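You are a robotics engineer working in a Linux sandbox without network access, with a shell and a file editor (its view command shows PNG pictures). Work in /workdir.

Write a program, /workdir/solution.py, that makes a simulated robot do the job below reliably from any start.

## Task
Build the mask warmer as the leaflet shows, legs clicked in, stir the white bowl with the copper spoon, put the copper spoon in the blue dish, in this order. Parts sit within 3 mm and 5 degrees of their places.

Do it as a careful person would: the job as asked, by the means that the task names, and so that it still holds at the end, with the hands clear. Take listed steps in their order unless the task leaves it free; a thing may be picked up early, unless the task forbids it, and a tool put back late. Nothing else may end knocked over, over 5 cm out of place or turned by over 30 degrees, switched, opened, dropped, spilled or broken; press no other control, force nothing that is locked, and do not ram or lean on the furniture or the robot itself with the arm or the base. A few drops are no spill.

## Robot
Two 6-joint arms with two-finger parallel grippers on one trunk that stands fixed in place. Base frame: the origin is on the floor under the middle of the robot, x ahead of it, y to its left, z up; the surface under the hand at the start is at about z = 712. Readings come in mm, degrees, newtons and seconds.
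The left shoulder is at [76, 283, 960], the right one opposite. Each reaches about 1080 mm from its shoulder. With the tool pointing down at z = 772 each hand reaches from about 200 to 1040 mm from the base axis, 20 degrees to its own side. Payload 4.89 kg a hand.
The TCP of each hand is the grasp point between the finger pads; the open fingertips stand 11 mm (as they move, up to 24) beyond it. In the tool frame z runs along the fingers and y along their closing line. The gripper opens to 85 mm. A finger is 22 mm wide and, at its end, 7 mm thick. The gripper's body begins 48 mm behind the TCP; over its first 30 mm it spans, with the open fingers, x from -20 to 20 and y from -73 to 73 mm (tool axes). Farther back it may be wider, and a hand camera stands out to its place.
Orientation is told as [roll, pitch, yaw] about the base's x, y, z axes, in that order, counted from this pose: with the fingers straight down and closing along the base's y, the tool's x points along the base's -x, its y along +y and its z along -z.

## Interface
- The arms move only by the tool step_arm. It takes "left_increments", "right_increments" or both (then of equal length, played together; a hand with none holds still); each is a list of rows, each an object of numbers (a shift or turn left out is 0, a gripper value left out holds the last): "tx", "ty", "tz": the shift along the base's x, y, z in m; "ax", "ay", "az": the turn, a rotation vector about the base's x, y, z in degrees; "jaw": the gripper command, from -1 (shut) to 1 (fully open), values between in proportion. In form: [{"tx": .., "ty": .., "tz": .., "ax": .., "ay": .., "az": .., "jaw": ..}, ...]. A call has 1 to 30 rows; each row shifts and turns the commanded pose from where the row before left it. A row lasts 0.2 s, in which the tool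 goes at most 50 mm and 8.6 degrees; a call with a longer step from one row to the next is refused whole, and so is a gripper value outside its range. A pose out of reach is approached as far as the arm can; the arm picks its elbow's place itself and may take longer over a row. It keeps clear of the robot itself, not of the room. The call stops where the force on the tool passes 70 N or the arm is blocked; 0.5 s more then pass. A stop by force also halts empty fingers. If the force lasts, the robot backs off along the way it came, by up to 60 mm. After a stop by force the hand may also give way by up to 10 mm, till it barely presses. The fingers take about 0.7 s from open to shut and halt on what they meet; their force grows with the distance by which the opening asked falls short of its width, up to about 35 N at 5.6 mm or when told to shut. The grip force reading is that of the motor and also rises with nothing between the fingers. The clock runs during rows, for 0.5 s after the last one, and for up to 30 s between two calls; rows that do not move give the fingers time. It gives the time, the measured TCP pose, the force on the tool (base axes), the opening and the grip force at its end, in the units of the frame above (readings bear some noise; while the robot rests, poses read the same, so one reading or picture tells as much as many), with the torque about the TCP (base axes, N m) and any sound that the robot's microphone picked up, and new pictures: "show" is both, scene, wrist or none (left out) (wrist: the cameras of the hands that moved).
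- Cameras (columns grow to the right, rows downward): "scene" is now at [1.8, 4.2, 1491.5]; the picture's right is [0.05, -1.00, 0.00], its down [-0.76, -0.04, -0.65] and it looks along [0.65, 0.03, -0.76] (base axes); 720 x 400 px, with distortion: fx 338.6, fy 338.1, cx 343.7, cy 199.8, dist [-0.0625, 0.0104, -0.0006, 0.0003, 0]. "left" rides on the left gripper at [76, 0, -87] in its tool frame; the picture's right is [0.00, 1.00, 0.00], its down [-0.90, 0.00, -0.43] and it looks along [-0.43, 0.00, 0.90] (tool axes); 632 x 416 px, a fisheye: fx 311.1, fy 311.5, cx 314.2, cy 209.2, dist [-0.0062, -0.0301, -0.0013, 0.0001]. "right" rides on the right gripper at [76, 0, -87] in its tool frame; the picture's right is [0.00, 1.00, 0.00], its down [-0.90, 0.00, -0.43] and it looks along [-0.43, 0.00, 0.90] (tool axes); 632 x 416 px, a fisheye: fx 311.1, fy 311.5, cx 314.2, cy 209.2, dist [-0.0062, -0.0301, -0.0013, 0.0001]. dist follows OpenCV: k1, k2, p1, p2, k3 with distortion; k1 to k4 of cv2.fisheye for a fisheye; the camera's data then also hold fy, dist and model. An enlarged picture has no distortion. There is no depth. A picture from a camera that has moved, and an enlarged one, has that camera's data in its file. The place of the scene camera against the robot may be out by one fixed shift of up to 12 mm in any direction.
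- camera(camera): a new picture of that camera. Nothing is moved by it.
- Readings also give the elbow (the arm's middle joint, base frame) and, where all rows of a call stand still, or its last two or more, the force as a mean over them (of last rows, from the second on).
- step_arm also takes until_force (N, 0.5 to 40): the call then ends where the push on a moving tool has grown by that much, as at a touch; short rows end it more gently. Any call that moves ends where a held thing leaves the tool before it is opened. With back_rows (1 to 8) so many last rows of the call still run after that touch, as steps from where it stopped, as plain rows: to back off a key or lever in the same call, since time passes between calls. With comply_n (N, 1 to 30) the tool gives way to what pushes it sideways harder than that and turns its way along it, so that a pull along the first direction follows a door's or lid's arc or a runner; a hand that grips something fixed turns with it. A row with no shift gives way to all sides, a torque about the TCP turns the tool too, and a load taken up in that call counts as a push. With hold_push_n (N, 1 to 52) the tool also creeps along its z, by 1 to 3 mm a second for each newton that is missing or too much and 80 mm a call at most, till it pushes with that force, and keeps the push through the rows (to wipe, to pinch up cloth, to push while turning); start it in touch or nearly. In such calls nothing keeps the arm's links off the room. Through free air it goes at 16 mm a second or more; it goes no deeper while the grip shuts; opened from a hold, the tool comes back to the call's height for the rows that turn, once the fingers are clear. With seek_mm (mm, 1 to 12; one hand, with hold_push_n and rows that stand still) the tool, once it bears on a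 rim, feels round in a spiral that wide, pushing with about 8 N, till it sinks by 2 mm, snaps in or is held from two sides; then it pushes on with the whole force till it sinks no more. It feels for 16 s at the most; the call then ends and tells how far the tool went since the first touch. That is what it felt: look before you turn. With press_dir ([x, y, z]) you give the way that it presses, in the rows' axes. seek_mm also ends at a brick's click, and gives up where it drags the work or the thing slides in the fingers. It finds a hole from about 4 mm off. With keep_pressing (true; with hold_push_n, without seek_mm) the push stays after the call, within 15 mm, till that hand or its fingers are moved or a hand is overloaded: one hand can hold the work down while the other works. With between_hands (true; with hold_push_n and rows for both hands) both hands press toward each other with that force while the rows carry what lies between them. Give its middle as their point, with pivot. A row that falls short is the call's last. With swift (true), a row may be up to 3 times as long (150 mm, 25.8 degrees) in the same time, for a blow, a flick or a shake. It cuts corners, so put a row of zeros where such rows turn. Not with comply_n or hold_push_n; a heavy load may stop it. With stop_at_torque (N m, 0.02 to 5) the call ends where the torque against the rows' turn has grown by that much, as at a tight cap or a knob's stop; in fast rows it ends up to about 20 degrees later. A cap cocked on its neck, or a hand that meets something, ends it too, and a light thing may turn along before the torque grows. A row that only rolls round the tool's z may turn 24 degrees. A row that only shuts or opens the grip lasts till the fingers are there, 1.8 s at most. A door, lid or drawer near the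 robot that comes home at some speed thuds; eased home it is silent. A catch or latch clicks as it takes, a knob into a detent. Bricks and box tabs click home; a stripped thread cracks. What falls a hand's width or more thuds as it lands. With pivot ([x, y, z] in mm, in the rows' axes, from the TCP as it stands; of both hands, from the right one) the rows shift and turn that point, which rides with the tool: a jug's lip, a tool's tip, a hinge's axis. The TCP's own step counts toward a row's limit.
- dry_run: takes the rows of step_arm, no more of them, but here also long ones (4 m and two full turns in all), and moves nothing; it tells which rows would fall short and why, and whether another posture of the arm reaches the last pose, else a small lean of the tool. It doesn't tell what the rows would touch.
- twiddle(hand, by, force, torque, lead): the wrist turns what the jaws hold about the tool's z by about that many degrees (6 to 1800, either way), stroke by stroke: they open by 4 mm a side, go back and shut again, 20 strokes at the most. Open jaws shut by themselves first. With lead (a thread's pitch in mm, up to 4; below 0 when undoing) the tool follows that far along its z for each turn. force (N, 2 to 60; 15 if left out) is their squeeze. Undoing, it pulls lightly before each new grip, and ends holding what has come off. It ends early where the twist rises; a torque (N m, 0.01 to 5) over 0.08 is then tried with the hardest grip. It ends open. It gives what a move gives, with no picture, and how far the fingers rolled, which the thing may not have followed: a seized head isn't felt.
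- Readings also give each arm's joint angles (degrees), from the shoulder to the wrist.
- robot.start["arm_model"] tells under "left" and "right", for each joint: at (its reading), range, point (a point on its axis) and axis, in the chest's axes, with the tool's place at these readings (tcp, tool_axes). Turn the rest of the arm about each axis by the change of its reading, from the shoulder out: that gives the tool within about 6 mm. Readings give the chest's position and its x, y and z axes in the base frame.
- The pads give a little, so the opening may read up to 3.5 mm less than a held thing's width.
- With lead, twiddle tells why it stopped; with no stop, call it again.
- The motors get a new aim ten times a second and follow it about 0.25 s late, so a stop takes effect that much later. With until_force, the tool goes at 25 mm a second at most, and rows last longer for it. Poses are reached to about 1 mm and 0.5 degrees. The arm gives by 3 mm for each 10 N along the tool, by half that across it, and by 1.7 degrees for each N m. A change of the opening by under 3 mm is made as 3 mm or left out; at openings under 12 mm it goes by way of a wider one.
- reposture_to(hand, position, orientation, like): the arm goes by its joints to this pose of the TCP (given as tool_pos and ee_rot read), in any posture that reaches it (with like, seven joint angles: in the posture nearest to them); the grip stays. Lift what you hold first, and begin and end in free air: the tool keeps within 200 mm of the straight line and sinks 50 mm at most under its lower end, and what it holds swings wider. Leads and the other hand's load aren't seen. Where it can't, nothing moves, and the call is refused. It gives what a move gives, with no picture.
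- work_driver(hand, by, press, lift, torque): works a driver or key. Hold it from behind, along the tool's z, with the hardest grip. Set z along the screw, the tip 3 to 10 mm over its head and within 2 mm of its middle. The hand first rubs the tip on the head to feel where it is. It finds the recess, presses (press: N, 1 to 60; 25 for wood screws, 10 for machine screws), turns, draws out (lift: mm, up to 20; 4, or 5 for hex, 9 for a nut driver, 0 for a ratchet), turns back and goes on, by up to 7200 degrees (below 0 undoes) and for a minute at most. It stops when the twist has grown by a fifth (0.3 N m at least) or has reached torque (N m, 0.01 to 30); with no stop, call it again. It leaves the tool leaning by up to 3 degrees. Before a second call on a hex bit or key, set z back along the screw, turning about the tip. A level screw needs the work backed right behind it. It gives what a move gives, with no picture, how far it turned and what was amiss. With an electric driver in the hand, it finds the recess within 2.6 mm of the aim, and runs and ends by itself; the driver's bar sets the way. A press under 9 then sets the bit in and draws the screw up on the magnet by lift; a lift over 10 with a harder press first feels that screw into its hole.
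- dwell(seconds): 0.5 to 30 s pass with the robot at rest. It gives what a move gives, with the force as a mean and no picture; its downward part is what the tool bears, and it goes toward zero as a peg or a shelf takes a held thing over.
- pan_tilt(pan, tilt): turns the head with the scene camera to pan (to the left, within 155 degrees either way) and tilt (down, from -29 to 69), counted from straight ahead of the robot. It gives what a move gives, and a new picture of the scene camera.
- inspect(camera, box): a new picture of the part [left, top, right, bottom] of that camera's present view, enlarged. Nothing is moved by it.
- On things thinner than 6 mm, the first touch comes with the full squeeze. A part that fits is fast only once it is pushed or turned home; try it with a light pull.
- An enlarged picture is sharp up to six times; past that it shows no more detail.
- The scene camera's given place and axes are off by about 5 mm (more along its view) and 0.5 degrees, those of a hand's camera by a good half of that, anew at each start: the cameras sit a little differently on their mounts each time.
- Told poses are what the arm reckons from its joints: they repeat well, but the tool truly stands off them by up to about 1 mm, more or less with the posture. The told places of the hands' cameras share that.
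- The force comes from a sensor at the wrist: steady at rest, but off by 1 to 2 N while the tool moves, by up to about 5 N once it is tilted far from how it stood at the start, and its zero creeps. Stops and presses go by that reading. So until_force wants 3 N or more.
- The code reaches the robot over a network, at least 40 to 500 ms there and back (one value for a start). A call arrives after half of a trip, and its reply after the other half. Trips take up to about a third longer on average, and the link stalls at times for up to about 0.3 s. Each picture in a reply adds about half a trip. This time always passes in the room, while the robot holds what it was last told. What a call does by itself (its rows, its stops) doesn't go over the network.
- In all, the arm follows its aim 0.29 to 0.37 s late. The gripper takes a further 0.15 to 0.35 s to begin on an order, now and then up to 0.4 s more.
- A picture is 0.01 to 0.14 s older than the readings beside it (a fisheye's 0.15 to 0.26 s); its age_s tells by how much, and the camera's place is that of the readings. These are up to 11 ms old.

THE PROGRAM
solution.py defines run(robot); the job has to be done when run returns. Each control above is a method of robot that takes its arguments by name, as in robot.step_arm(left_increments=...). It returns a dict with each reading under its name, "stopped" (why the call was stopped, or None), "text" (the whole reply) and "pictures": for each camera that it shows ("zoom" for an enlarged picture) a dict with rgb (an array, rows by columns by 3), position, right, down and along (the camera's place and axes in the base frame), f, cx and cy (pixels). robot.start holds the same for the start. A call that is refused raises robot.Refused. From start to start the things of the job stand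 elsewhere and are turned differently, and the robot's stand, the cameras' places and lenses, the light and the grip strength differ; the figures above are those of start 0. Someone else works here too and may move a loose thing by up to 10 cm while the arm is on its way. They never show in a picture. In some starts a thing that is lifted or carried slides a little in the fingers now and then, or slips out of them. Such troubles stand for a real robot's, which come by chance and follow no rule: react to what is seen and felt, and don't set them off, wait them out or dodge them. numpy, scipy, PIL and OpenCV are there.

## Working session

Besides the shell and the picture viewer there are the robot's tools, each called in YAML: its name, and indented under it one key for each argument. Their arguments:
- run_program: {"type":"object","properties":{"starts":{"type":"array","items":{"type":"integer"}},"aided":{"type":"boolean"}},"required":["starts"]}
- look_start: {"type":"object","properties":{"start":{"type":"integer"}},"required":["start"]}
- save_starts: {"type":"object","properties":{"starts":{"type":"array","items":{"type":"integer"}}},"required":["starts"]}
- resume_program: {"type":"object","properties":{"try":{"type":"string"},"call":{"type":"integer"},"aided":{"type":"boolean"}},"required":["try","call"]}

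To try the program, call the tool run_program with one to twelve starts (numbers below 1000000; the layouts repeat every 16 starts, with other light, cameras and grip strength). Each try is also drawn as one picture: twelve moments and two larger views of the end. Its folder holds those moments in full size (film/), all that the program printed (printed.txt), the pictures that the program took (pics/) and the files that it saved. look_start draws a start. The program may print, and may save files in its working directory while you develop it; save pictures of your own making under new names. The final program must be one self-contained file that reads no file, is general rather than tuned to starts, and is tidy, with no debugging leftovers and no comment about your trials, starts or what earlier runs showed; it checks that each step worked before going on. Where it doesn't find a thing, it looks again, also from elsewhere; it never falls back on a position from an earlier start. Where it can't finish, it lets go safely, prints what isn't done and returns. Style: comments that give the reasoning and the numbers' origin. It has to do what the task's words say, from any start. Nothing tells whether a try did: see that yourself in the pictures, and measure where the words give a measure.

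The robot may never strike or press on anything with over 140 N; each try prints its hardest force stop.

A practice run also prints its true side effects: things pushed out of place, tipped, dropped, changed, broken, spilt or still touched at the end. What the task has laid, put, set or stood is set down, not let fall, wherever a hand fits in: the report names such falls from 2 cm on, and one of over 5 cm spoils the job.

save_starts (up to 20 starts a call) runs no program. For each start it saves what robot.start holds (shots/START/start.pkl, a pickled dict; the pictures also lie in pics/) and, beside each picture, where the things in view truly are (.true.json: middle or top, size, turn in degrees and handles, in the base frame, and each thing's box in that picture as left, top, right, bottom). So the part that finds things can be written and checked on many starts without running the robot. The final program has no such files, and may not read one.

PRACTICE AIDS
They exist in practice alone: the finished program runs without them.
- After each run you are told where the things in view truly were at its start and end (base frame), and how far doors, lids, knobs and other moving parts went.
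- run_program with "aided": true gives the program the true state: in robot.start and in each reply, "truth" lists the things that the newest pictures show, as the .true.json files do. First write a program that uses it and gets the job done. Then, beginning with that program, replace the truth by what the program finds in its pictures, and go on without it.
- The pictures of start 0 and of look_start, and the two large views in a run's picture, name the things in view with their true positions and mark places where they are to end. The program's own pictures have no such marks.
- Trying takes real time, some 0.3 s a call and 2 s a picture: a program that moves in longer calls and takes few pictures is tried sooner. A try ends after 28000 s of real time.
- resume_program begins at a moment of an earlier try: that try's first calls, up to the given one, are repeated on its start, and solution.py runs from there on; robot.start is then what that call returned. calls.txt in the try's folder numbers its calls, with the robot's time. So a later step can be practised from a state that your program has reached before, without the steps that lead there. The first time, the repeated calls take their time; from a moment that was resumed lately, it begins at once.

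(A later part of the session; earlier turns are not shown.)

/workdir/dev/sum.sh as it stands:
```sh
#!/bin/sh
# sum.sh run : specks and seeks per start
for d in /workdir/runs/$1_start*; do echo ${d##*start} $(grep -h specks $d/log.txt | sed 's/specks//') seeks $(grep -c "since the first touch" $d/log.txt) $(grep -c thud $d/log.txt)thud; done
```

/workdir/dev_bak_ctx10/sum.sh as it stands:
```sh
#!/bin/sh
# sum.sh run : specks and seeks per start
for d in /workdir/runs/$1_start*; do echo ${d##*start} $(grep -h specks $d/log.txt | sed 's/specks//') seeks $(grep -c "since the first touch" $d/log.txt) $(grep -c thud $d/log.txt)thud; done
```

run_program:
  starts: [129,112,131,132,133,134,135,136,137,138,139,140]

```text
start 129: the program ran to its end; ended at 667 s after 265 calls; force stops 0; side effects: none; picture: runs/058_start129/film.png
truly, at the start (base frame, mm): red candle cup middle [525.0, 36.0, 727.0], turned 102.0 degrees; beeswax candle middle [658.0, 188.0, 732.0], turned -63.0 degrees; warming plate middle [999.0, 140.0, 721.0], turned 133.0 degrees; white bowl middle [614.0, -35.0, 744.0], turned -48.0 degrees; brass leg middle [920.0, 400.0, 765.0], turned -47.0 degrees; brass leg middle [883.0, 366.0, 765.0], turned -47.0 degrees; brass leg middle [847.0, 331.0, 765.0], turned -47.0 degrees; brass leg middle [810.0, 297.0, 765.0], turned -47.0 degrees; copper spoon middle [737.0, 166.0, 720.0], turned 45.0 degrees; blue dish top [555.0, -188.0, 715.0], turned -41.0 degrees; blue dish middle [555.0, -188.0, 719.0], turned -41.0 degrees; honey tin middle [418.0, -241.0, 722.0], turned -135.0 degrees; leg block middle [865.0, 348.0, 722.0], turned -137.0 degrees; wrapped shea bar middle [482.0, -298.0, 722.0], turned -127.0 degrees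; flat oil bottle middle [547.0, -354.0, 721.0], turned -55.0 degrees
truly, at the end (base frame, mm): red candle cup middle [802.0, 31.0, 734.0], turned 116.0 degrees; beeswax candle middle [804.0, 31.0, 743.0], turned -62.0 degrees; warming plate middle [804.0, 31.0, 807.0], turned 135.0 degrees; white bowl middle [804.0, 31.0, 835.0], turned -48.0 degrees; brass leg middle [729.0, 31.0, 766.0], turned -75.0 degrees; brass leg middle [803.0, 105.0, 766.0], turned -61.0 degrees; brass leg middle [803.0, -42.0, 766.0], turned -76.0 degrees; brass leg middle [876.0, 31.0, 766.0], turned -61.0 degrees; copper spoon middle [551.0, -192.0, 724.0], turned -43.0 degrees; blue dish top [555.0, -188.0, 715.0], turned -41.0 degrees; pink gift box left back ear middle [306.0, -636.0, 713.0], turned to 0.0 degrees (shut 90.0, open 0.0); pink gift box left side middle [374.0, -569.0, 713.0], turned to 0.0 degrees (shut 90.0, open 0.0)
truly, parts that move: pink gift box left back ear turns from 90 (shut) to 0 (open) degrees: 0 at the start, 0 to 0 on the way, 0 at the end; pink gift box left side turns from 90 (shut) to 0 (open) degrees: 0 at the start, 0 to 0 on the way, 0 at the end; pink gift box inner wall turns from 90 (shut) to 0 (open) degrees: 0 at the start, 0 to 0 on the way, 0 at the end; pink gift box right front ear turns from 90 (shut) to 0 (open) degrees: -0 at the start, -0 to -0 on the way, -0 at the end; pink gift box wall top turns from 90 (shut) to 0 (open) degrees: -0 at the start, -0 to -0 on the way, -0 at the end
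cpu 68 [] | The job is done.

start 112: the program ran to its end; ended at 596 s after 267 calls; force stops 0; side effects: none; picture: runs/058_start112/film.png
truly, at the start (base frame, mm): red candle cup middle [580.0, -33.0, 727.0], turned 127.0 degrees; beeswax candle middle [462.0, -5.0, 732.0], turned 83.0 degrees; warming plate middle [963.0, 150.0, 721.0], turned 45.0 degrees; white bowl middle [645.0, -150.0, 744.0], turned -42.0 degrees; brass leg middle [901.0, 318.0, 765.0], turned -69.0 degrees; brass leg middle [854.0, 300.0, 765.0], turned -69.0 degrees; brass leg middle [808.0, 282.0, 765.0], turned -69.0 degrees; brass leg middle [761.0, 263.0, 765.0], turned -69.0 degrees; copper spoon middle [648.0, 102.0, 720.0], turned 61.0 degrees; blue dish top [536.0, -241.0, 715.0], turned -39.0 degrees; blue dish middle [536.0, -241.0, 719.0], turned -39.0 degrees; wrapped shea bar middle [446.0, -333.0, 722.0], turned -127.0 degrees; flat oil bottle middle [512.0, -389.0, 721.0], turned -55.0 degrees; honey tin middle [383.0, -276.0, 722.0], turned -135.0 degrees; warmer base middle [768.0, -4.0, 722.0], turned -135.0 degrees; pink gift box inner wall middle [366.0, -420.0, 713.0], turned to 0.0 degrees (shut 90.0, open 0.0)
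truly, at the end (base frame, mm): red candle cup middle [767.0, -3.0, 734.0], turned 141.0 degrees; beeswax candle middle [768.0, -3.0, 743.0], turned 98.0 degrees; warming plate middle [768.0, -3.0, 807.0], turned -45.0 degrees; white bowl middle [767.0, -3.0, 835.0], turned -28.0 degrees; brass leg middle [694.0, -4.0, 766.0], turned -107.0 degrees; brass leg middle [768.0, 69.0, 766.0], turned -90.0 degrees; brass leg middle [767.0, -78.0, 766.0], turned -107.0 degrees; brass leg middle [841.0, -4.0, 766.0], turned -73.0 degrees; copper spoon middle [536.0, -241.0, 724.0], turned -38.0 degrees; blue dish top [536.0, -241.0, 715.0], turned -39.0 degrees; pink gift box left side middle [338.0, -605.0, 713.0], turned to 0.0 degrees (shut 90.0, open 0.0); pink gift box left back ear middle [271.0, -672.0, 713.0], turned to 0.0 degrees (shut 90.0, open 0.0)
truly, parts that move: pink gift box inner wall turns from 90 (shut) to 0 (open) degrees: 0 at the start, 0 to 0 on the way, 0 at the end; pink gift box left side turns from 90 (shut) to 0 (open) degrees: 0 at the start, 0 to 0 on the way, 0 at the end; pink gift box left back ear turns from 90 (shut) to 0 (open) degrees: 0 at the start, 0 to 0 on the way, 0 at the end; pink gift box wall top turns from 90 (shut) to 0 (open) degrees: -0 at the start, -0 to -0 on the way, -0 at the end
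cpu 62 [] | The job is done.

start 131: the program ran to its end; ended at 740 s after 327 calls; force stops 0; side effects: none; picture: runs/058_start131/film.png
truly, at the start (base frame, mm): red candle cup middle [593.0, -43.0, 727.0], turned 33.0 degrees; beeswax candle middle [599.0, 66.0, 732.0], turned -105.0 degrees; warming plate middle [967.0, 117.0, 721.0], turned 62.0 degrees; white bowl middle [664.0, -142.0, 744.0], turned 40.0 degrees; brass leg middle [892.0, 292.0, 765.0], turned -46.0 degrees; brass leg middle [856.0, 257.0, 765.0], turned -46.0 degrees; brass leg middle [820.0, 223.0, 765.0], turned -46.0 degrees; brass leg middle [784.0, 188.0, 765.0], turned -46.0 degrees; copper spoon middle [715.0, 69.0, 720.0], turned 37.0 degrees; blue dish top [539.0, -254.0, 715.0], turned -34.0 degrees; leg block middle [838.0, 240.0, 722.0], turned -136.0 degrees; blue dish middle [539.0, -254.0, 719.0], turned -34.0 degrees; honey tin middle [418.0, -312.0, 722.0], turned -135.0 degrees; wrapped shea bar middle [482.0, -368.0, 722.0], turned -127.0 degrees; flat oil bottle middle [547.0, -424.0, 721.0], turned -55.0 degrees; pink gift box inner wall middle [402.0, -456.0, 713.0], turned to 0.0 degrees (shut 90.0, open 0.0)
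truly, at the end (base frame, mm): red candle cup middle [802.0, -39.0, 734.0], turned 48.0 degrees; beeswax candle middle [803.0, -40.0, 743.0], turned -105.0 degrees; warming plate middle [803.0, -39.0, 807.0], turned 45.0 degrees; white bowl middle [803.0, -39.0, 835.0], turned 39.0 degrees; brass leg middle [730.0, -40.0, 766.0], turned -81.0 degrees; brass leg middle [803.0, 34.0, 766.0], turned -62.0 degrees; brass leg middle [803.0, -113.0, 766.0], turned -77.0 degrees; brass leg middle [877.0, -40.0, 766.0], turned -66.0 degrees; copper spoon middle [538.0, -255.0, 724.0], turned -34.0 degrees; blue dish top [539.0, -254.0, 715.0], turned -34.0 degrees; pink gift box left side middle [374.0, -640.0, 713.0], turned to 0.0 degrees (shut 90.0, open 0.0); pink gift box middle [295.0, -562.0, 713.0], turned 135.0 degrees; pink gift box left back ear middle [306.0, -707.0, 713.0], turned to 0.0 degrees (shut 90.0, open 0.0); pink gift box back wall middle [228.0, -629.0, 713.0], turned to -0.0 degrees (shut 90.0, open 0.0)
truly, parts that move: pink gift box inner wall turns from 90 (shut) to 0 (open) degrees: 0 at the start, 0 to 0 on the way, 0 at the end; pink gift box left side turns from 90 (shut) to 0 (open) degrees: 0 at the start, 0 to 0 on the way, 0 at the end; pink gift box left back ear turns from 90 (shut) to 0 (open) degrees: 0 at the start, 0 to 0 on the way, 0 at the end; pink gift box back wall turns from 90 (shut) to 0 (open) degrees: -0 at the start, -0 to -0 on the way, -0 at the end; pink gift box right front ear turns from 90 (shut) to 0 (open) degrees: -0 at the start, -0 to -0 on the way, -0 at the end; pink gift box wall top turns from 90 (shut) to 0 (open) degrees: -0 at the start, -0 to -0 on the way, -0 at the end
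cpu 75 ['[191s c84] the leg has slid down in the fingers', '[380s c181] the leg has slid down in the fingers', '[461s c219] the plate is no longer there'] | The job is done.

start 132: the program ran to its end; ended at 642 s after 269 calls; force stops 0; side effects: none; picture: runs/058_start132/film.png
truly, at the start (base frame, mm): red candle cup middle [501.0, -40.0, 727.0], turned -76.0 degrees; beeswax candle middle [463.0, 25.0, 732.0], turned 66.0 degrees; warming plate middle [920.0, 146.0, 721.0], turned -4.0 degrees; white bowl middle [621.0, -111.0, 744.0], turned 25.0 degrees; brass leg middle [885.0, 370.0, 765.0], turned -57.0 degrees; brass leg middle [843.0, 343.0, 765.0], turned -57.0 degrees; brass leg middle [801.0, 316.0, 765.0], turned -57.0 degrees; brass leg middle [759.0, 289.0, 765.0], turned -57.0 degrees; copper spoon middle [611.0, 160.0, 720.0], turned -120.0 degrees; blue dish top [490.0, -185.0, 715.0], turned -42.0 degrees; blue dish middle [490.0, -185.0, 719.0], turned -42.0 degrees; warmer base middle [733.0, 31.0, 722.0], turned -135.0 degrees; leaflet middle [924.0, -222.0, 845.0], turned -130.0 degrees; leg block middle [822.0, 329.0, 722.0], turned -147.0 degrees; wrapped shea bar middle [411.0, -298.0, 722.0], turned -127.0 degrees; flat oil bottle middle [477.0, -354.0, 721.0], turned -55.0 degrees
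truly, at the end (base frame, mm): red candle cup middle [731.0, 30.0, 734.0], turned -64.0 degrees; beeswax candle middle [731.0, 29.0, 743.0], turned 82.0 degrees; warming plate middle [732.0, 32.0, 807.0], turned -44.0 degrees; white bowl middle [731.0, 32.0, 835.0], turned 41.0 degrees; brass leg middle [658.0, 31.0, 766.0], turned -89.0 degrees; brass leg middle [731.0, 105.0, 766.0], turned -73.0 degrees; brass leg middle [732.0, -43.0, 766.0], turned -88.0 degrees; brass leg middle [805.0, 31.0, 766.0], turned -73.0 degrees; copper spoon middle [489.0, -185.0, 724.0], turned 138.0 degrees; blue dish top [490.0, -185.0, 715.0], turned -42.0 degrees; pink gift box left side middle [303.0, -569.0, 713.0], turned to 0.0 degrees (shut 90.0, open 0.0); second window handle middle [767.0, -617.0, 1077.0], turned to 0.0 degrees (shut 0.0, open 90.0); pink gift box left back ear middle [235.0, -636.0, 713.0], turned to 0.0 degrees (shut 90.0, open 0.0)
truly, parts that move: pink gift box left side turns from 90 (shut) to 0 (open) degrees: 0 at the start, 0 to 0 on the way, 0 at the end; second window handle turns from 0 (shut) to 90 (open) degrees: 0 at the start, 0 to 0 on the way, 0 at the end; pink gift box left back ear turns from 90 (shut) to 0 (open) degrees: 0 at the start, 0 to 0 on the way, 0 at the end; pink gift box inner wall turns from 90 (shut) to 0 (open) degrees: 0 at the start, 0 to 0 on the way, 0 at the end; pink gift box wall top turns from 90 (shut) to 0 (open) degrees: -0 at the start, -0 to -0 on the way, -0 at the end
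cpu 67 [] | The job is done.

start 133: the program ran to its end; ended at 789 s after 304 calls; force stops 0; side effects: none; picture: runs/058_start133/film.png
truly, at the start (base frame, mm): red candle cup middle [396.0, -48.0, 727.0], turned 104.0 degrees; beeswax candle middle [502.0, 161.0, 732.0], turned 141.0 degrees; warming plate middle [808.0, 85.0, 721.0], turned -137.0 degrees; white bowl middle [537.0, -183.0, 744.0], turned 62.0 degrees; brass leg middle [781.0, 356.0, 765.0], turned -25.0 degrees; brass leg middle [760.0, 311.0, 765.0], turned -25.0 degrees; brass leg middle [739.0, 265.0, 765.0], turned -25.0 degrees; brass leg middle [718.0, 220.0, 765.0], turned -25.0 degrees; copper spoon middle [557.0, 87.0, 720.0], turned 44.0 degrees; blue dish top [386.0, -249.0, 715.0], turned -41.0 degrees; leaflet middle [857.0, -153.0, 845.0], turned -136.0 degrees; warmer base middle [626.0, -4.0, 722.0], turned -135.0 degrees; blue dish middle [386.0, -249.0, 719.0], turned -41.0 degrees
truly, at the end (base frame, mm): red candle cup middle [626.0, -4.0, 734.0], turned 120.0 degrees; beeswax candle middle [625.0, -3.0, 743.0], turned 124.0 degrees; warming plate middle [626.0, -3.0, 807.0], turned -135.0 degrees; white bowl middle [627.0, -2.0, 835.0], turned 76.0 degrees; brass leg middle [552.0, -3.0, 766.0], turned -60.0 degrees; brass leg middle [626.0, 70.0, 766.0], turned -43.0 degrees; brass leg middle [626.0, -77.0, 766.0], turned -58.0 degrees; brass leg middle [699.0, -4.0, 766.0], turned -45.0 degrees; copper spoon middle [387.0, -248.0, 724.0], turned 137.0 degrees; blue dish top [386.0, -249.0, 715.0], turned -41.0 degrees; second window handle middle [661.0, -652.0, 1077.0], turned to 0.0 degrees (shut 0.0, open 90.0); second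 window sash middle [522.0, -898.0, 1390.0], turned to 0.0 degrees (shut 0.0, open 80.0); pink gift box left front ear middle [266.0, -536.0, 713.0], turned to -0.0 degrees (shut 90.0, open 0.0)
truly, parts that move: second window sash turns from 0 (shut) to 80 (open) degrees: 0 at the start, 0 to 0 on the way, 0 at the end; pink gift box left front ear turns from 90 (shut) to 0 (open) degrees: -0 at the start, -0 to -0 on the way, -0 at the end; pink gift box inner wall turns from 90 (shut) to 0 (open) degrees: 0 at the start, 0 to 0 on the way, 0 at the end; second window handle turns from 0 (shut) to 90 (open) degrees: 0 at the start, 0 to 0 on the way, 0 at the end; pink gift box wall top turns from 90 (shut) to 0 (open) degrees: -0 at the start, -0 to -0 on the way, -0 at the end
cpu 111 [] | The job is done.

start 134: the program ran to its end; ended at 758 s after 310 calls; force stops 0; side effects: none; picture: runs/058_start134/film.png
truly, at the start (base frame, mm): red candle cup middle [394.0, -53.0, 727.0], turned -57.0 degrees; beeswax candle middle [433.0, 25.0, 732.0], turned 4.0 degrees; warming plate middle [803.0, 92.0, 721.0], turned -146.0 degrees; white bowl middle [547.0, -179.0, 744.0], turned 115.0 degrees; brass leg middle [767.0, 299.0, 765.0], turned -31.0 degrees; brass leg middle [741.0, 256.0, 765.0], turned -31.0 degrees; brass leg middle [715.0, 213.0, 765.0], turned -31.0 degrees; brass leg middle [690.0, 170.0, 765.0], turned -31.0 degrees; copper spoon middle [578.0, 76.0, 720.0], turned 41.0 degrees; blue dish top [367.0, -253.0, 715.0], turned -43.0 degrees; warmer base middle [662.0, -40.0, 722.0], turned -135.0 degrees; leaflet middle [783.0, -269.0, 845.0], turned -129.0 degrees; leg block middle [728.0, 234.0, 722.0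], turned -121.0 degrees; blue dish middle [367.0, -253.0, 719.0], turned -43.0 degrees; wrapped shea bar middle [340.0, -368.0, 722.0], turned -127.0 degrees; honey tin middle [276.0, -312.0, 722.0], turned -135.0 degrees
truly, at the end (base frame, mm): red candle cup middle [661.0, -39.0, 734.0], turned -35.0 degrees; beeswax candle middle [661.0, -40.0, 743.0], turned 3.0 degrees; warming plate middle [662.0, -41.0, 807.0], turned -135.0 degrees; white bowl middle [661.0, -40.0, 835.0], turned 130.0 degrees; brass leg middle [588.0, -40.0, 766.0], turned -58.0 degrees; brass leg middle [661.0, 34.0, 766.0], turned -45.0 degrees; brass leg middle [662.0, -113.0, 766.0], turned -64.0 degrees; brass leg middle [735.0, -39.0, 766.0], turned -45.0 degrees; copper spoon middle [367.0, -254.0, 724.0], turned -43.0 degrees; blue dish top [367.0, -253.0, 715.0], turned -43.0 degrees; second window handle middle [696.0, -688.0, 1077.0], turned to 0.0 degrees (shut 0.0, open 90.0); pink gift box left front ear middle [301.0, -571.0, 713.0], turned to -0.0 degrees (shut 90.0, open 0.0); pink gift box left side middle [232.0, -640.0, 713.0], turned to 0.0 degrees (shut 90.0, open 0.0)
truly, parts that move: second window handle turns from 0 (shut) to 90 (open) degrees: 0 at the start, 0 to 0 on the way, 0 at the end; pink gift box left front ear turns from 90 (shut) to 0 (open) degrees: -0 at the start, -0 to -0 on the way, -0 at the end; pink gift box left side turns from 90 (shut) to 0 (open) degrees: 0 at the start, 0 to 0 on the way, 0 at the end; pink gift box inner wall turns from 90 (shut) to 0 (open) degrees: 0 at the start, 0 to 0 on the way, 0 at the end; pink gift box wall top turns from 90 (shut) to 0 (open) degrees: -0 at the start, -0 to -0 on the way, -0 at the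 end; pink gift box right front ear turns from 90 (shut) to 0 (open) degrees: -0 at the start, -0 to -0 on the way, -0 at the end
cpu 106 ['[610s c260] the spoon has slipped out or turned over', '[616s c264] the spoon has slipped out or turned over'] | The job is done.

start 135: the program ran to its end; ended at 717 s after 300 calls; force stops 0; side effects: none; picture: runs/058_start135/film.png
truly, at the start (base frame, mm): red candle cup middle [435.0, -36.0, 727.0], turned -125.0 degrees; beeswax candle middle [483.0, 76.0, 732.0], turned 111.0 degrees; warming plate middle [874.0, 86.0, 721.0], turned 122.0 degrees; white bowl middle [595.0, -152.0, 744.0], turned -1.0 degrees; brass leg middle [839.0, 327.0, 765.0], turned -35.0 degrees; brass leg middle [811.0, 286.0, 765.0], turned -35.0 degrees; brass leg middle [782.0, 245.0, 765.0], turned -35.0 degrees; brass leg middle [754.0, 204.0, 765.0], turned -35.0 degrees; copper spoon middle [631.0, 128.0, 720.0], turned 58.0 degrees; blue dish top [370.0, -168.0, 715.0], turned -34.0 degrees; leg block middle [797.0, 266.0, 722.0], turned -125.0 degrees; blue dish middle [370.0, -168.0, 719.0], turned -34.0 degrees; warmer base middle [697.0, -4.0, 722.0], turned -135.0 degrees
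truly, at the end (base frame, mm): red candle cup middle [696.0, -5.0, 734.0], turned -125.0 degrees; beeswax candle middle [696.0, -5.0, 743.0], turned 111.0 degrees; warming plate middle [696.0, -4.0, 807.0], turned 134.0 degrees; white bowl middle [695.0, -4.0, 835.0], turned 13.0 degrees; brass leg middle [623.0, -4.0, 766.0], turned -78.0 degrees; brass leg middle [696.0, 69.0, 766.0], turned -45.0 degrees; brass leg middle [696.0, -78.0, 766.0], turned -59.0 degrees; copper spoon middle [370.0, -167.0, 724.0], turned 145.0 degrees; blue dish top [370.0, -168.0, 715.0], turned -34.0 degrees; second window handle middle [732.0, -652.0, 1077.0], turned to 0.0 degrees (shut 0.0, open 90.0); pink gift box left side middle [268.0, -605.0, 713.0], turned to 0.0 degrees (shut 90.0, open 0.0); pink gift box left front ear middle [336.0, -536.0, 713.0], turned to -0.0 degrees (shut 90.0, open 0.0)
truly, parts that move: second window handle turns from 0 (shut) to 90 (open) degrees: 0 at the start, 0 to 0 on the way, 0 at the end; pink gift box left side turns from 90 (shut) to 0 (open) degrees: 0 at the start, 0 to 0 on the way, 0 at the end; pink gift box left front ear turns from 90 (shut) to 0 (open) degrees: -0 at the start, -0 to -0 on the way, -0 at the end; pink gift box inner wall turns from 90 (shut) to 0 (open) degrees: 0 at the start, 0 to 0 on the way, 0 at the end; pink gift box wall top turns from 90 (shut) to 0 (open) degrees: -0 at the start, -0 to -0 on the way, -0 at the end; pink gift box right front ear turns from 90 (shut) to 0 (open) degrees: -0 at the start, -0 to -0 on the way, -0 at the end
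cpu 102 [] | The job is done.

start 136: the program ran to its end; ended at 638 s after 269 calls; force stops 0; side effects: none; picture: runs/058_start136/film.png
truly, at the start (base frame, mm): red candle cup middle [549.0, -94.0, 727.0], turned 27.0 degrees; beeswax candle middle [464.0, -51.0, 732.0], turned 40.0 degrees; warming plate middle [997.0, 150.0, 721.0], turned 74.0 degrees; white bowl middle [685.0, -172.0, 744.0], turned 158.0 degrees; brass leg middle [921.0, 298.0, 765.0], turned -38.0 degrees; brass leg middle [891.0, 258.0, 765.0], turned -38.0 degrees; brass leg middle [860.0, 219.0, 765.0], turned -38.0 degrees; brass leg middle [829.0, 179.0, 765.0], turned -38.0 degrees; copper spoon middle [626.0, 136.0, 720.0], turned 41.0 degrees; blue dish top [553.0, -272.0, 715.0], turned -52.0 degrees; blue dish middle [553.0, -272.0, 719.0], turned -52.0 degrees; flat oil bottle middle [512.0, -389.0, 721.0], turned -55.0 degrees; second window handle middle [803.0, -652.0, 1077.0], turned to 0.0 degrees (shut 0.0, open 90.0); wrapped shea bar middle [446.0, -333.0, 722.0], turned -127.0 degrees; leaflet middle [968.0, -198.0, 845.0], turned -134.0 degrees; leg block middle [875.0, 239.0, 722.0], turned -128.0 degrees
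truly, at the end (base frame, mm): red candle cup middle [766.0, -5.0, 734.0], turned 41.0 degrees; beeswax candle middle [766.0, -5.0, 743.0], turned 56.0 degrees; warming plate middle [766.0, -4.0, 807.0], turned 45.0 degrees; white bowl middle [766.0, -6.0, 835.0], turned 175.0 degrees; brass leg middle [693.0, -4.0, 766.0], turned -76.0 degrees; brass leg middle [766.0, 70.0, 766.0], turned -44.0 degrees; brass leg middle [767.0, -78.0, 766.0], turned -58.0 degrees; brass leg middle [840.0, -4.0, 766.0], turned -44.0 degrees; copper spoon middle [548.0, -267.0, 724.0], turned -52.0 degrees; blue dish top [553.0, -272.0, 715.0], turned -52.0 degrees; pink gift box left side middle [339.0, -604.0, 713.0], turned to 0.0 degrees (shut 90.0, open 0.0); pink gift box left back ear middle [271.0, -672.0, 713.0], turned to 0.0 degrees (shut 90.0, open 0.0)
truly, parts that move: second window handle turns from 0 (shut) to 90 (open) degrees: 0 at the start, 0 to 0 on the way, 0 at the end; pink gift box left side turns from 90 (shut) to 0 (open) degrees: 0 at the start, 0 to 0 on the way, 0 at the end; pink gift box left back ear turns from 90 (shut) to 0 (open) degrees: 0 at the start, 0 to 0 on the way, 0 at the end; pink gift box inner wall turns from 90 (shut) to 0 (open) degrees: 0 at the start, 0 to 0 on the way, 0 at the end; pink gift box wall top turns from 90 (shut) to 0 (open) degrees: -0 at the start, -0 to -0 on the way, -0 at the end
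cpu 74 [] | The job is done.

start 137: the program ran to its end; ended at 639 s after 265 calls; force stops 0; side effects: none; picture: runs/058_start137/film.png
truly, at the start (base frame, mm): red candle cup middle [364.0, -101.0, 727.0], turned 2.0 degrees; beeswax candle middle [446.0, -68.0, 732.0], turned -54.0 degrees; warming plate middle [820.0, 42.0, 721.0], turned -73.0 degrees; white bowl middle [545.0, -258.0, 744.0], turned 34.0 degrees; brass leg middle [759.0, 237.0, 765.0], turned -36.0 degrees; brass leg middle [729.0, 197.0, 765.0], turned -36.0 degrees; brass leg middle [699.0, 156.0, 765.0], turned -36.0 degrees; brass leg middle [670.0, 116.0, 765.0], turned -36.0 degrees; copper spoon middle [515.0, 52.0, 720.0], turned 64.0 degrees; blue dish top [324.0, -249.0, 715.0], turned -38.0 degrees; leaflet middle [867.0, -258.0, 845.0], turned -132.0 degrees; leg block middle [714.0, 177.0, 722.0], turned -126.0 degrees; warmer base middle [627.0, -75.0, 722.0], turned -135.0 degrees; purple nozzle middle [923.0, 307.0, 736.0], turned -45.0 degrees; white spray top middle [1001.0, 244.0, 776.0], turned -45.0 degrees; blue dish middle [324.0, -249.0, 719.0], turned -38.0 degrees
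truly, at the end (base frame, mm): red candle cup middle [626.0, -74.0, 734.0], turned 18.0 degrees; beeswax candle middle [626.0, -74.0, 743.0], turned -38.0 degrees; warming plate middle [626.0, -75.0, 807.0], turned -45.0 degrees; white bowl middle [627.0, -74.0, 835.0], turned 48.0 degrees; brass leg middle [553.0, -75.0, 766.0], turned -56.0 degrees; brass leg middle [626.0, -1.0, 766.0], turned -57.0 degrees; brass leg middle [627.0, -148.0, 766.0], turned -57.0 degrees; copper spoon middle [323.0, -247.0, 724.0], turned 143.0 degrees; blue dish top [324.0, -249.0, 715.0], turned -38.0 degrees; second window handle middle [661.0, -723.0, 1077.0], turned to 0.0 degrees (shut 0.0, open 90.0); pink gift box left front ear middle [266.0, -606.0, 713.0], turned to -0.0 degrees (shut 90.0, open 0.0)
truly, parts that move: pink gift box left front ear turns from 90 (shut) to 0 (open) degrees: -0 at the start, -0 to -0 on the way, -0 at the end; pink gift box inner wall turns from 90 (shut) to 0 (open) degrees: 0 at the start, 0 to 0 on the way, 0 at the end; second window handle turns from 0 (shut) to 90 (open) degrees: 0 at the start, 0 to 0 on the way, 0 at the end; pink gift box wall top turns from 90 (shut) to 0 (open) degrees: -0 at the start, -0 to -0 on the way, -0 at the end
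cpu 58 [] | The job is done.

start 138: the program ran to its end; ended at 790 s after 276 calls; force stops 0; side effects: none; picture: runs/058_start138/film.png
truly, at the start (base frame, mm): red candle cup middle [508.0, -147.0, 727.0], turned -2.0 degrees; beeswax candle middle [447.0, -202.0, 732.0], turned 143.0 degrees; warming plate middle [829.0, 2.0, 721.0], turned 165.0 degrees; white bowl middle [581.0, -288.0, 744.0], turned 46.0 degrees; brass leg middle [795.0, 226.0, 765.0], turned -31.0 degrees; brass leg middle [770.0, 183.0, 765.0], turned -31.0 degrees; brass leg middle [744.0, 140.0, 765.0], turned -31.0 degrees; brass leg middle [718.0, 98.0, 765.0], turned -31.0 degrees; copper spoon middle [589.0, -28.0, 720.0], turned 41.0 degrees; blue dish top [435.0, -330.0, 715.0], turned -41.0 degrees; leaflet middle [831.0, -346.0, 845.0], turned -128.0 degrees; blue dish middle [435.0, -330.0, 719.0], turned -41.0 degrees; leg block middle [757.0, 162.0, 722.0], turned -121.0 degrees; warmer base middle [697.0, -145.0, 722.0], turned -135.0 degrees; flat oil bottle middle [442.0, -530.0, 721.0], turned -55.0 degrees; wrapped shea bar middle [376.0, -474.0, 722.0], turned -127.0 degrees
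truly, at the end (base frame, mm): red candle cup middle [696.0, -144.0, 734.0], turned 22.0 degrees; beeswax candle middle [696.0, -144.0, 743.0], turned 158.0 degrees; warming plate middle [696.0, -142.0, 807.0], turned 136.0 degrees; white bowl middle [697.0, -142.0, 835.0], turned 62.0 degrees; brass leg middle [622.0, -144.0, 766.0], turned -56.0 degrees; brass leg middle [695.0, -69.0, 766.0], turned -56.0 degrees; brass leg middle [697.0, -217.0, 766.0], turned -45.0 degrees; copper spoon middle [430.0, -333.0, 724.0], turned -43.0 degrees; blue dish top [435.0, -330.0, 715.0], turned -41.0 degrees; pink gift box left front ear middle [337.0, -677.0, 713.0], turned to -0.0 degrees (shut 90.0, open 0.0); pink gift box wall top middle [277.0, -581.0, 713.0], turned to -0.0 degrees (shut 90.0, open 0.0); pink gift box inner wall middle [296.0, -561.0, 713.0], turned to 0.0 degrees (shut 90.0, open 0.0); pink gift box front wall middle [257.0, -600.0, 713.0], turned to -0.0 degrees (shut 90.0, open 0.0); second window handle middle [732.0, -793.0, 1077.0], turned to 0.0 degrees (shut 0.0, open 90.0)
truly, parts that move: pink gift box left front ear turns from 90 (shut) to 0 (open) degrees: -0 at the start, -0 to -0 on the way, -0 at the end; pink gift box wall top turns from 90 (shut) to 0 (open) degrees: -0 at the start, -0 to -0 on the way, -0 at the end; pink gift box inner wall turns from 90 (shut) to 0 (open) degrees: 0 at the start, 0 to 0 on the way, 0 at the end; pink gift box front wall turns from 90 (shut) to 0 (open) degrees: -0 at the start, -0 to -0 on the way, -0 at the end; second window handle turns from 0 (shut) to 90 (open) degrees: 0 at the start, 0 to 0 on the way, 0 at the end; pink gift box right front ear turns from 90 (shut) to 0 (open) degrees: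 -0 at the start, -0 to -0 on the way, -0 at the end
cpu 67 [] | The job is done.

start 139: the program ran to its end; ended at 700 s after 286 calls; force stops 0; side effects: none; picture: runs/058_start139/film.png
truly, at the start (base frame, mm): red candle cup middle [701.0, 138.0, 727.0], turned 115.0 degrees; beeswax candle middle [605.0, -158.0, 732.0], turned 97.0 degrees; warming plate middle [1019.0, 162.0, 721.0], turned -64.0 degrees; white bowl middle [717.0, -220.0, 744.0], turned -47.0 degrees; brass leg middle [881.0, 273.0, 765.0], turned -52.0 degrees; brass leg middle [841.0, 242.0, 765.0], turned -52.0 degrees; brass leg middle [801.0, 212.0, 765.0], turned -52.0 degrees; brass leg middle [762.0, 181.0, 765.0], turned -52.0 degrees; copper spoon middle [572.0, -8.0, 720.0], turned -143.0 degrees; blue dish top [488.0, -209.0, 715.0], turned -43.0 degrees; second window handle middle [803.0, -652.0, 1077.0], turned to 0.0 degrees (shut 0.0, open 90.0); flat oil bottle middle [512.0, -389.0, 721.0], turned -55.0 degrees; blue dish middle [488.0, -209.0, 719.0], turned -43.0 degrees; leg block middle [821.0, 227.0, 722.0], turned -142.0 degrees; wrapped shea bar middle [446.0, -333.0, 722.0], turned -127.0 degrees
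truly, at the end (base frame, mm): red candle cup middle [767.0, -4.0, 734.0], turned 115.0 degrees; beeswax candle middle [768.0, -4.0, 743.0], turned 113.0 degrees; warming plate middle [767.0, -3.0, 807.0], turned -134.0 degrees; white bowl middle [769.0, -4.0, 835.0], turned -63.0 degrees; brass leg middle [694.0, -4.0, 766.0], turned -79.0 degrees; brass leg middle [767.0, 70.0, 766.0], turned -64.0 degrees; brass leg middle [767.0, -77.0, 766.0], turned -79.0 degrees; brass leg middle [841.0, -3.0, 766.0], turned -64.0 degrees; copper spoon middle [488.0, -208.0, 724.0], turned 137.0 degrees; blue dish top [488.0, -209.0, 715.0], turned -43.0 degrees; pink gift box left side middle [339.0, -604.0, 713.0], turned to 0.0 degrees (shut 90.0, open 0.0); pink gift box left back ear middle [271.0, -672.0, 713.0], turned to 0.0 degrees (shut 90.0, open 0.0)
truly, parts that move: second window handle turns from 0 (shut) to 90 (open) degrees: 0 at the start, 0 to 0 on the way, 0 at the end; pink gift box left side turns from 90 (shut) to 0 (open) degrees: 0 at the start, 0 to 0 on the way, 0 at the end; pink gift box left back ear turns from 90 (shut) to 0 (open) degrees: 0 at the start, 0 to 0 on the way, 0 at the end; pink gift box inner wall turns from 90 (shut) to 0 (open) degrees: 0 at the start, 0 to 0 on the way, 0 at the end; pink gift box right front ear turns from 90 (shut) to 0 (open) degrees: -0 at the start, -0 to -0 on the way, -0 at the end; pink gift box wall top turns from 90 (shut) to 0 (open) degrees: -0 at the start, -0 to -0 on the way, -0 at the end
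cpu 95 ['[85s c26] the cup is no longer there'] | The job is done.

start 140: the program ran to its end; ended at 639 s after 271 calls; force stops 0; side effects: none; picture: runs/058_start140/film.png
truly, at the start (base frame, mm): red candle cup middle [538.0, 78.0, 727.0], turned 156.0 degrees; beeswax candle middle [586.0, -28.0, 732.0], turned -114.0 degrees; warming plate middle [965.0, 187.0, 721.0], turned -45.0 degrees; white bowl middle [685.0, -110.0, 744.0], turned 173.0 degrees; brass leg middle [912.0, 399.0, 765.0], turned -27.0 degrees; brass leg middle [889.0, 355.0, 765.0], turned -27.0 degrees; brass leg middle [866.0, 310.0, 765.0], turned -27.0 degrees; brass leg middle [843.0, 266.0, 765.0], turned -27.0 degrees; copper spoon middle [668.0, 204.0, 720.0], turned -110.0 degrees; blue dish top [486.0, -115.0, 715.0], turned -47.0 degrees; blue dish middle [486.0, -115.0, 719.0], turned -47.0 degrees; wrapped shea bar middle [446.0, -262.0, 722.0], turned -127.0 degrees; honey tin middle [383.0, -206.0, 722.0], turned -135.0 degrees
truly, at the end (base frame, mm): red candle cup middle [767.0, 66.0, 734.0], turned 157.0 degrees; beeswax candle middle [767.0, 66.0, 743.0], turned -98.0 degrees; warming plate middle [768.0, 67.0, 807.0], turned -134.0 degrees; white bowl middle [768.0, 66.0, 835.0], turned -172.0 degrees; brass leg middle [694.0, 66.0, 766.0], turned -44.0 degrees; brass leg middle [767.0, 140.0, 766.0], turned -43.0 degrees; brass leg middle [768.0, -7.0, 766.0], turned -44.0 degrees; brass leg middle [841.0, 67.0, 766.0], turned -42.0 degrees; copper spoon middle [486.0, -112.0, 724.0], turned 133.0 degrees; blue dish top [486.0, -115.0, 715.0], turned -47.0 degrees; pink gift box left back ear middle [271.0, -601.0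, 713.0], turned to 0.0 degrees (shut 90.0, open 0.0); pink gift box left side middle [338.0, -534.0, 713.0], turned to 0.0 degrees (shut 90.0, open 0.0)
truly, parts that move: pink gift box left back ear turns from 90 (shut) to 0 (open) degrees: 0 at the start, 0 to 0 on the way, 0 at the end; pink gift box left side turns from 90 (shut) to 0 (open) degrees: 0 at the start, 0 to 0 on the way, 0 at the end; pink gift box inner wall turns from 90 (shut) to 0 (open) degrees: 0 at the start, 0 to 0 on the way, 0 at the end; pink gift box wall top turns from 90 (shut) to 0 (open) degrees: -0 at the start, -0 to -0 on the way, -0 at the end
cpu 68 [] | The job is done.
```

```bash
cd /workdir/dev; ./sum.sh 058; cat p1_geom.py p2_shapes.py
```

```text
112 before 0.264 [-0.3 0.6] after 0.0 w 12.0 [-0.5 0.4] seeks 0 0thud
129 before 0.272 [ 0.3 -0.6] after 0.0 w 11.6 [ 0.3 -0.6] seeks 0 0thud
131 before 0.267 [0. 0.9] after 0.0 w 12.0 [0.1 0.8] seeks 0 0thud
132 before 0.255 [-0.9 0.8] after 0.0 w 12.0 [-0.9 0.9] seeks 0 0thud
133 before 0.253 [ 1.2 -0.1] after 0.0 w 12.0 [1.4 0. ] seeks 0 0thud
134 before 0.265 [-0.2 0.1] after 0.0 w 1.9 [-0.3 0.1] seeks 0 0thud
135 before 0.258 [-0.1 0.7] after 0.0 w 11.9 [-0.4 0.6] seeks 0 0thud
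136 before 0.26 [-1.1 -1. ] after 0.0 w 12.1 [-1.1 -0.9] seeks 0 0thud
137 before 0.273 [ 0.8 -0.5] after 0.007 w 11.9 [ 0.9 -0.8] seeks 0 0thud
138 before 0.278 [-0.2 -0.5] after 0.003 w 11.7 [ 0. -0.6] seeks 1 0thud
139 before 0.272 [1.8 0.9] after 0.0 w 11.9 [2. 1.1] seeks 0 0thud
140 before 0.254 [ 1. -0.4] after 0.0 w 12.0 [ 1. -0.3] seeks 1 0thud
"""Builds the mask warmer, stirs its bowl and lays the spoon in its dish, all with the left hand.

The leaflet's order is: the cup into the base, the candle into the cup, the four legs into the base,
the plate onto the legs, the bowl into the plate's ring.

The head's camera tells roughly where things are. The hand's camera then measures each from close by,
by fitting its outline to the picture's edges: just before it is taken, while it is in the fingers, and
once it has been set down. The last millimetres down are always gone by feel. A step that goes wrong
raises Trouble and is begun again from what the cameras then show.

Lengths are in mm, angles in degrees and forces in N.
"""
import functools
import itertools

import cv2
import numpy as np
from scipy.ndimage import median_filter
from scipy.optimize import least_squares
from scipy.spatial import Delaunay, KDTree
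from scipy.spatial.transform import Rotation


# ------------------------------------------------------------------ poses
# A pose is a 4x4 matrix, in the base frame unless it is said otherwise.

# The table's height as it is told; the fingertips measure it before anything is taken.
TABLE = 712.0
UP = np.array([0.0, 0.0, 1.0])
inv = np.linalg.inv
norm = np.linalg.norm


def turn(vector):
    """Rotation matrix of a rotation vector in degrees."""
    return Rotation.from_rotvec(np.asarray(vector, float), degrees=True).as_matrix()


def turn_vector(R):
    return Rotation.from_matrix(R[:3, :3]).as_rotvec(degrees=True)


def pose(place=(0, 0, 0), R=np.eye(3)):
    T = np.eye(4)
    T[:3, :3], T[:3, 3] = R, place
    return T


def flat(x, y, z, yaw=0.0):
    """A level pose."""
    return pose((x, y, z), turn(yaw * UP))


def raised(T, height):
    return pose(height * UP) @ T


def nudged(T, d):
    """T shifted by d[:3] and turned about its own origin by d[3:] (degrees)."""
    return pose(T[:3, 3] + d[:3], turn(d[3:]) @ T[:3, :3])


def about(T, point, axis):
    """The nudge that turns T about an axis through a point."""
    return np.concatenate([np.cross(np.radians(axis), T[:3, 3] - point), axis])


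def apply(T, points):
    return np.asarray(points, float) @ T[:3, :3].T + T[:3, 3]


def heading(vector):
    return np.degrees(np.arctan2(vector[1], vector[0]))


def tilt(T):
    """Angle between a part's own up and the vertical."""
    return np.degrees(np.arccos(np.clip(T[2, 2], -1, 1)))


def apart(A, B):
    """Level distance between two poses."""
    return norm(A[:2, 3] - B[:2, 3])


def wrap(angle, period=360):
    return (angle + period / 2) % period - period / 2


# ------------------------------------------------------------------ shapes
# The parts are found by their edges, which hold up under any light. Each shape has its
# origin in the middle of its underside. The sizes were measured in enlarged pictures.

def line(*corners, step=3.0):
    """Points along a chain of corners, each with its direction."""
    rows = []
    for a, b in itertools.pairwise(np.array(corners, float)):
        count = max(1, round(norm(b - a) / step))
        share = (np.arange(count)[:, None] + 0.5) / count
        rows.append(np.hstack([a + share * (b - a), np.tile((b - a) / norm(b - a), (count, 1))]))
    return np.vstack(rows)


def circle(radius, z, x=0.0, y=0.0):
    """Points on a level circle, each with its direction."""
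    a = np.linspace(0, 2 * np.pi, int(np.clip(3 * radius, 20, 90)), endpoint=False)
    c, s = np.cos(a), np.sin(a)
    return np.column_stack([x + radius * c, y + radius * s, z + 0 * a, -s, c, 0 * a])


def oblong(x, y, z, corner=0.0):
    """A rectangle of these half sizes with rounded corners."""
    angles = np.radians(np.linspace(0, 90, 5 if corner else 1))
    ring = [(sx * (x - corner) + corner * np.cos(a + k * np.pi / 2),
             sy * (y - corner) + corner * np.sin(a + k * np.pi / 2), z)
            for k, (sx, sy) in enumerate([(1, 1), (-1, 1), (-1, -1), (1, -1)]) for a in angles]
    return line(*ring, ring[0])


class Box:
    """A solid between two corners."""

    def __init__(self, low, high):
        self.low, self.high = np.minimum(low, high), np.maximum(low, high)

    def crossed(self, start, way):
        """Which of the lines from start to start + way pass through it."""
        a, b = (self.low - start) / way, (self.high - start) / way
        enter, leave = np.minimum(a, b).max(1), np.maximum(a, b).min(1)
        return np.maximum(enter, 0) < np.minimum(leave, 1)

    def points(self):
        """Points on its faces, closer together than a leg is thick."""
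        ticks = [np.linspace(a, b, int((b - a) / 9) + 2) for a, b in zip(self.low, self.high)]
        grid = np.stack(np.meshgrid(*ticks), -1).reshape(-1, 3)
        return grid[((grid == self.low) | (grid == self.high)).any(1)]


class Tube:
    """An upright tube, solid if its inner radius is 0."""

    def __init__(self, inner, outer, low, high):
        self.inner, self.outer, self.low, self.high = inner, outer, low, high

    def crossed(self, start, way):
        """Which of the lines from start to start + way pass through its wall."""
        ends = np.clip((np.array([[self.low], [self.high]]) - start[:, 2]) / way[:, 2], 0, 1)
        first, last = ends.min(0), ends.max(0)
        nearest = -(start[:, :2] * way[:, :2]).sum(1) / (way[:, :2] ** 2).sum(1)
        radii = [norm(start[:, :2] + t[:, None] * way[:, :2], axis=1)
                 for t in (first, last, np.clip(nearest, first, last))]
        return (first < last) & (radii[2] < self.outer) & (np.maximum(*radii[:2]) >= self.inner)

    def points(self):
        """Points on its two rims."""
        return np.vstack([circle(self.outer, z)[:, :3] for z in (self.low, self.high)])


class Shape:
    """edges: points with directions. solids: what hides edges. walls: round walls, whose outline
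    depends on the viewpoint, as (radius, z) below and above. period: the turn after which it
    looks the same (0 if round). colour: a test that should hold at the points of patch, and not
    at those of halo. least: the share of its edges that shows under any light."""

    def __init__(self, name, edges, solids=(), walls=(), period=0, colour=None, patch=None, halo=(), least=0.6):
        self.name, self.edges = name, np.vstack(edges)
        self.solids, self.walls, self.period, self.least = solids, walls, period, least
        self.colour, self.patch, self.halo = colour, patch, np.reshape(halo, (-1, 3))
        self.radius = norm(self.edges[:, :2], axis=1).max()
        self.points = np.vstack([self.edges[::3, :3], *(solid.points() for solid in solids)])
        self.height = self.points[:, 2].max()
        self.size = norm(self.points - self.height / 2 * UP, axis=1).max()

    def middle(self, T):
        return apply(T, self.height / 2 * UP)

    def outline(self, T, eye):
        """The edges as seen from the point eye, in the shape's own frame."""
        eye = apply(inv(T), eye)
        rows = [self.edges]
        for (r0, z0), (r1, z1) in self.walls:
            slope = (r1 - r0) / (z1 - z0)
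            reach = (r0 + slope * (eye[2] - z0)) / max(norm(eye[:2]), 1e-6)
            if abs(reach) < 1:
                for side in (-1, 1):
                    a = np.arctan2(eye[1], eye[0]) + side * np.arccos(reach)
                    out = np.array([np.cos(a), np.sin(a), 0])
                    rows.append(line(r0 * out + z0 * UP, r1 * out + z1 * UP, step=2.0))
        return np.vstack(rows)


class Bowl(Shape):
    def outline(self, T, eye):
        """Its oil stays level. White on white shows no edge, so its lip counts only where the
        ground lies behind it, and the shoulder inside its lip only where the oil does."""
        eye = apply(inv(T), eye)
        lip, shoulder, oil, foot = circle(61.4, 63.2), circle(52.8, 56.3), circle(48.8, OIL), circle(50.3, 2.3)
        oil[:, 2] -= oil[:, :2] @ T[2, :2]

        def before(ring, other):
            share = (other[0, 2] - eye[2]) / (ring[0, 2] - eye[2])
            return norm(eye[:2] + share * (ring[:, :2] - eye[:2]), axis=1) < other[0, 0]

        return np.vstack([lip[~before(lip, foot)], shoulder[before(shoulder, circle(48, OIL))], oil, foot])


def disc(inner, outer, z):
    """Points on a level ring between two radii."""
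    return np.vstack([circle(r, z)[::3, :3] for r in np.linspace(inner, outer, 3)])


def stripes(a, b, *sides):
    """Points from a to b, set off along y by each of the sides."""
    return np.vstack([line(a, b)[:, :3] + (0, side, 0) for side in sides])


# Colours are told against the table around the thing, which takes the light's own colour out:
# how much lighter, redder (red over green) and yellower (green over blue), in logarithms.
# The limits are wide, since colour only has to tell apart things whose outlines are alike.
def glass_red(light, red, yellow):
    return (light < -0.2) & (red > 0.26)


def wax(light, red, yellow):
    return (light > 0.02) & (red < 0.09) & (yellow - red > 0.08)


def golden(light, red, yellow):
    return yellow > 0.3


def blue(light, red, yellow):
    return red + yellow < -0.3


def slate(light, red, yellow):
    return (light < -0.1) & (red + yellow < -0.15)


def walnut(light, red, yellow):
    return (light < -0.2) & (red > 0)


def copper(light, red, yellow):
    return red > 0.11


# The legs' holes in the base and the plate, and those in the block. Solids are a little smaller
# than the parts, so that they don't hide the parts' own edges.
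SOCKETS = [(x, y) for x in (-52, 52) for y in (-52, 52)]
SLOTS = [(x, 0) for x in (-75, -25, 25, 75)]
BASE = Shape("base", [oblong(75, 75, 20), circle(25, 20)] + [circle(4.5, 20, *s) for s in SOCKETS],
             [Box((-74, -74, 0), (74, 74, 19.5))], period=90,
             colour=slate, patch=disc(35, 65, 20))
BLOCK = Shape("leg block", [oblong(100, 25, 20), oblong(100, 25, 2)], [Box((-99.5, -24.5, 0), (99.5, 24.5, 19.5))],
              period=180, colour=walnut, patch=oblong(92, 18, 20)[::2, :3], least=0.5)
CUP = Shape("cup", [circle(24, 30), circle(21, 30), circle(24, 0)], [Tube(21.5, 23.5, 0, 29.5)],
            [((24, 0), (24, 30))], colour=glass_red, patch=disc(17, 22, 30), least=0.7)
CANDLE = Shape("candle", [circle(18.9, 39.3), circle(18.9, 1)], [Tube(0, 18.4, 0, 39)],
               [((19, 1), (19, 39))], colour=wax, patch=disc(5, 14, 40), least=0.7)
LEG = Shape("leg", [circle(7, 11), circle(7, 76.8), circle(3, 77.5), circle(1.2, 89.5)[::2]],
            [Tube(0, 3.5, 0, 11), Tube(0, 6.7, 11, 76.8), Tube(0, 2.7, 77, 85.8)],
            [((7, 11), (7, 76.8)), ((3, 77), (3, 85.8)), ((3, 85.8), (1.2, 89.5))], colour=golden, least=0.56,
            patch=stripes((0, 0, 15), (0, 0, 73), -3, 3), halo=stripes((0, 0, 15), (0, 0, 73), -14, 14))
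PLATE = Shape("plate", [oblong(70, 70, 5), circle(20, 5), circle(55.5, 18.5), circle(53.5, 16)]
              + [circle(4, 5, *s) for s in SOCKETS],
              [Box((-69, -69, 0), (69, 69, 4.5)), Tube(54.5, 57.5, 5, 17.5)], period=90, least=0.55)
# The oil's surface, over the bowl's underside.
OIL = 23.3
BOWL = Bowl("bowl", [circle(61.4, 63.2), circle(48.8, OIL), circle(50.3, 0)],
            [Tube(0, 49.5, 1, 20), Tube(51, 53, 20, 40), Tube(53.2, 56, 40, 56), Tube(57, 60.5, 59.5, 62)],
            colour=golden, patch=disc(30, 44, OIL), least=0.55)
DISH = Shape("dish", [oblong(107.5, 37, 13, 22)], [Box((-100, -30, 0), (100, 30, 3))], period=180,
             colour=blue, patch=oblong(102, 31, 12, 18)[::2, :3], halo=oblong(113, 43, 12, 26)[::2, :3])
# One side of the spoon, from the end of its handle to the tip of its bowl: x, half width, z.
SPOON_SIDE = np.array([
    (-87.5, 0, 2.3), (-86, 3, 2.3), (-83, 5.7, 2.3), (-78, 6.3, 2.8), (-64, 5.9, 5.4), (-44, 4.9, 9), (-24, 3.7, 12.6),
    (-4, 2.8, 15.5), (16, 2.3, 15.5), (26, 2.3, 11.3), (35, 2.8, 8.4), (37.4, 8, 8.8), (43.5, 13.3, 9), (52.4, 16.2, 9),
    (62, 16.5, 9), (73, 14, 8.6), (82, 8.8, 8.5), (86, 4, 8.5), (87.5, 0, 8.3)])
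SPOON = Shape("spoon", [line(*SPOON_SIDE), line(*SPOON_SIDE * (1, -1, 1))], period=360, colour=copper, least=0.52,
              patch=np.vstack([stripes((-75, 0, 4), (0, 0, 15), 0), disc(4, 11, 6) + (60, 0, 0)]),
              halo=np.vstack([stripes((-75, 0, 4), (20, 0, 10), -15, 15), stripes((45, 0, 8), (75, 0, 8), -26, 26)]))

# These two hide what they stand on, and they sag in the fingers, which can take them only by a side.
BROAD = (PLATE, BOWL)
# A leg that has fallen lies on its side, and the spoon may lie face down, on its neck and its tip.
ON_ITS_SIDE = pose((-44, 0, 7), turn((0, 90, 0)))
FACE_DOWN = pose((0, 0, 17.5), turn((0, 6.5, 0)) @ turn((180, 0, 0)))
LYING_LEG = Shape("lying leg", [oblong(33, 7, 7)], period=180, colour=golden,
                  patch=apply(ON_ITS_SIDE, LEG.patch), halo=stripes((-27, 0, 7), (27, 0, 7), -14, 14))
# Dropped in the bowl, it lies from the far wall over the near lip, at about 30 degrees.
PROPPED = pose((0, 0, 40), turn((0, 30, 0)))
PROPPED_SPOON = Shape("propped spoon", [line(*apply(PROPPED, SPOON_SIDE * (1, side, 1))) for side in (-1, 1)],
                      period=360, colour=copper, patch=apply(PROPPED, SPOON.patch))
# Where a part may come to rest: the outline to search for, the part's poses in that outline's
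# frame, and heights over the table. The base and the block are 20 mm high, their holes end at
# 9 mm, and what lies on the legs is at about 95 mm.
LANDINGS = {CUP: [(CUP, [pose()], (0, 10, 20))], CANDLE: [(CANDLE, [pose()], (0, 20))],
            LEG: [(LYING_LEG, [ON_ITS_SIDE], (0, 10, 20)), (LEG, [pose()], (9,))],
            PLATE: [(PLATE, [pose()], (0, 95))], BOWL: [(BOWL, [pose()], (0, 95))],
            SPOON: [(SPOON, [pose(), FACE_DOWN], (0, 20)), (PROPPED_SPOON, [PROPPED, PROPPED @ FACE_DOWN], (95,))]}
# The room that the finished warmer takes up over its base, with 5 mm to spare.
WARMER = [Box((-75, -75, 0), (75, 75, 96)), Tube(0, 66, 0, 160)]


def landings(shape):
    """What the robot doesn't lift can only stand on the table."""
    return LANDINGS.get(shape, [(shape, [pose()], (0,))])


def fingertip(gap):
    """How far the fingertips stand beyond the TCP: the linkage swings them on an arc."""
    return np.interp(gap, [0, 14, 25, 37, 48, 60, 85], [23.9, 24.4, 24.0, 22.8, 21.2, 18.8, 11.1])


def hand_solids(gap):
    """The gripper in the tool frame, a little oversize, for masking it in its camera's pictures."""
    tip, half = fingertip(gap), gap / 2
    solids = [Box((-40, -48, -260), (40, 48, -62))]
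    for s in (-1, 1):
        solids += [Box((-13, s * (half - 0.7), tip - 40), (13, s * (half + 10), tip + 2)),
                   Box((-11, s * half, tip - 40), (11, s * (half + 17), tip - 5)),
                   Box((-21, s * (half - 1), tip - 60), (21, s * (half + 24), tip - 38)),
                   Box((-21, s * 5, -85), (21, s * (67 + gap / 9), tip - 56))]
    return solids


@functools.cache
def hand_points(gap):
    """Points all over the gripper and the housing of its camera, in the tool frame."""
    return np.vstack([box.points() for box in [*hand_solids(gap), Box((45, -24, -125), (102, 24, -70))]])
```

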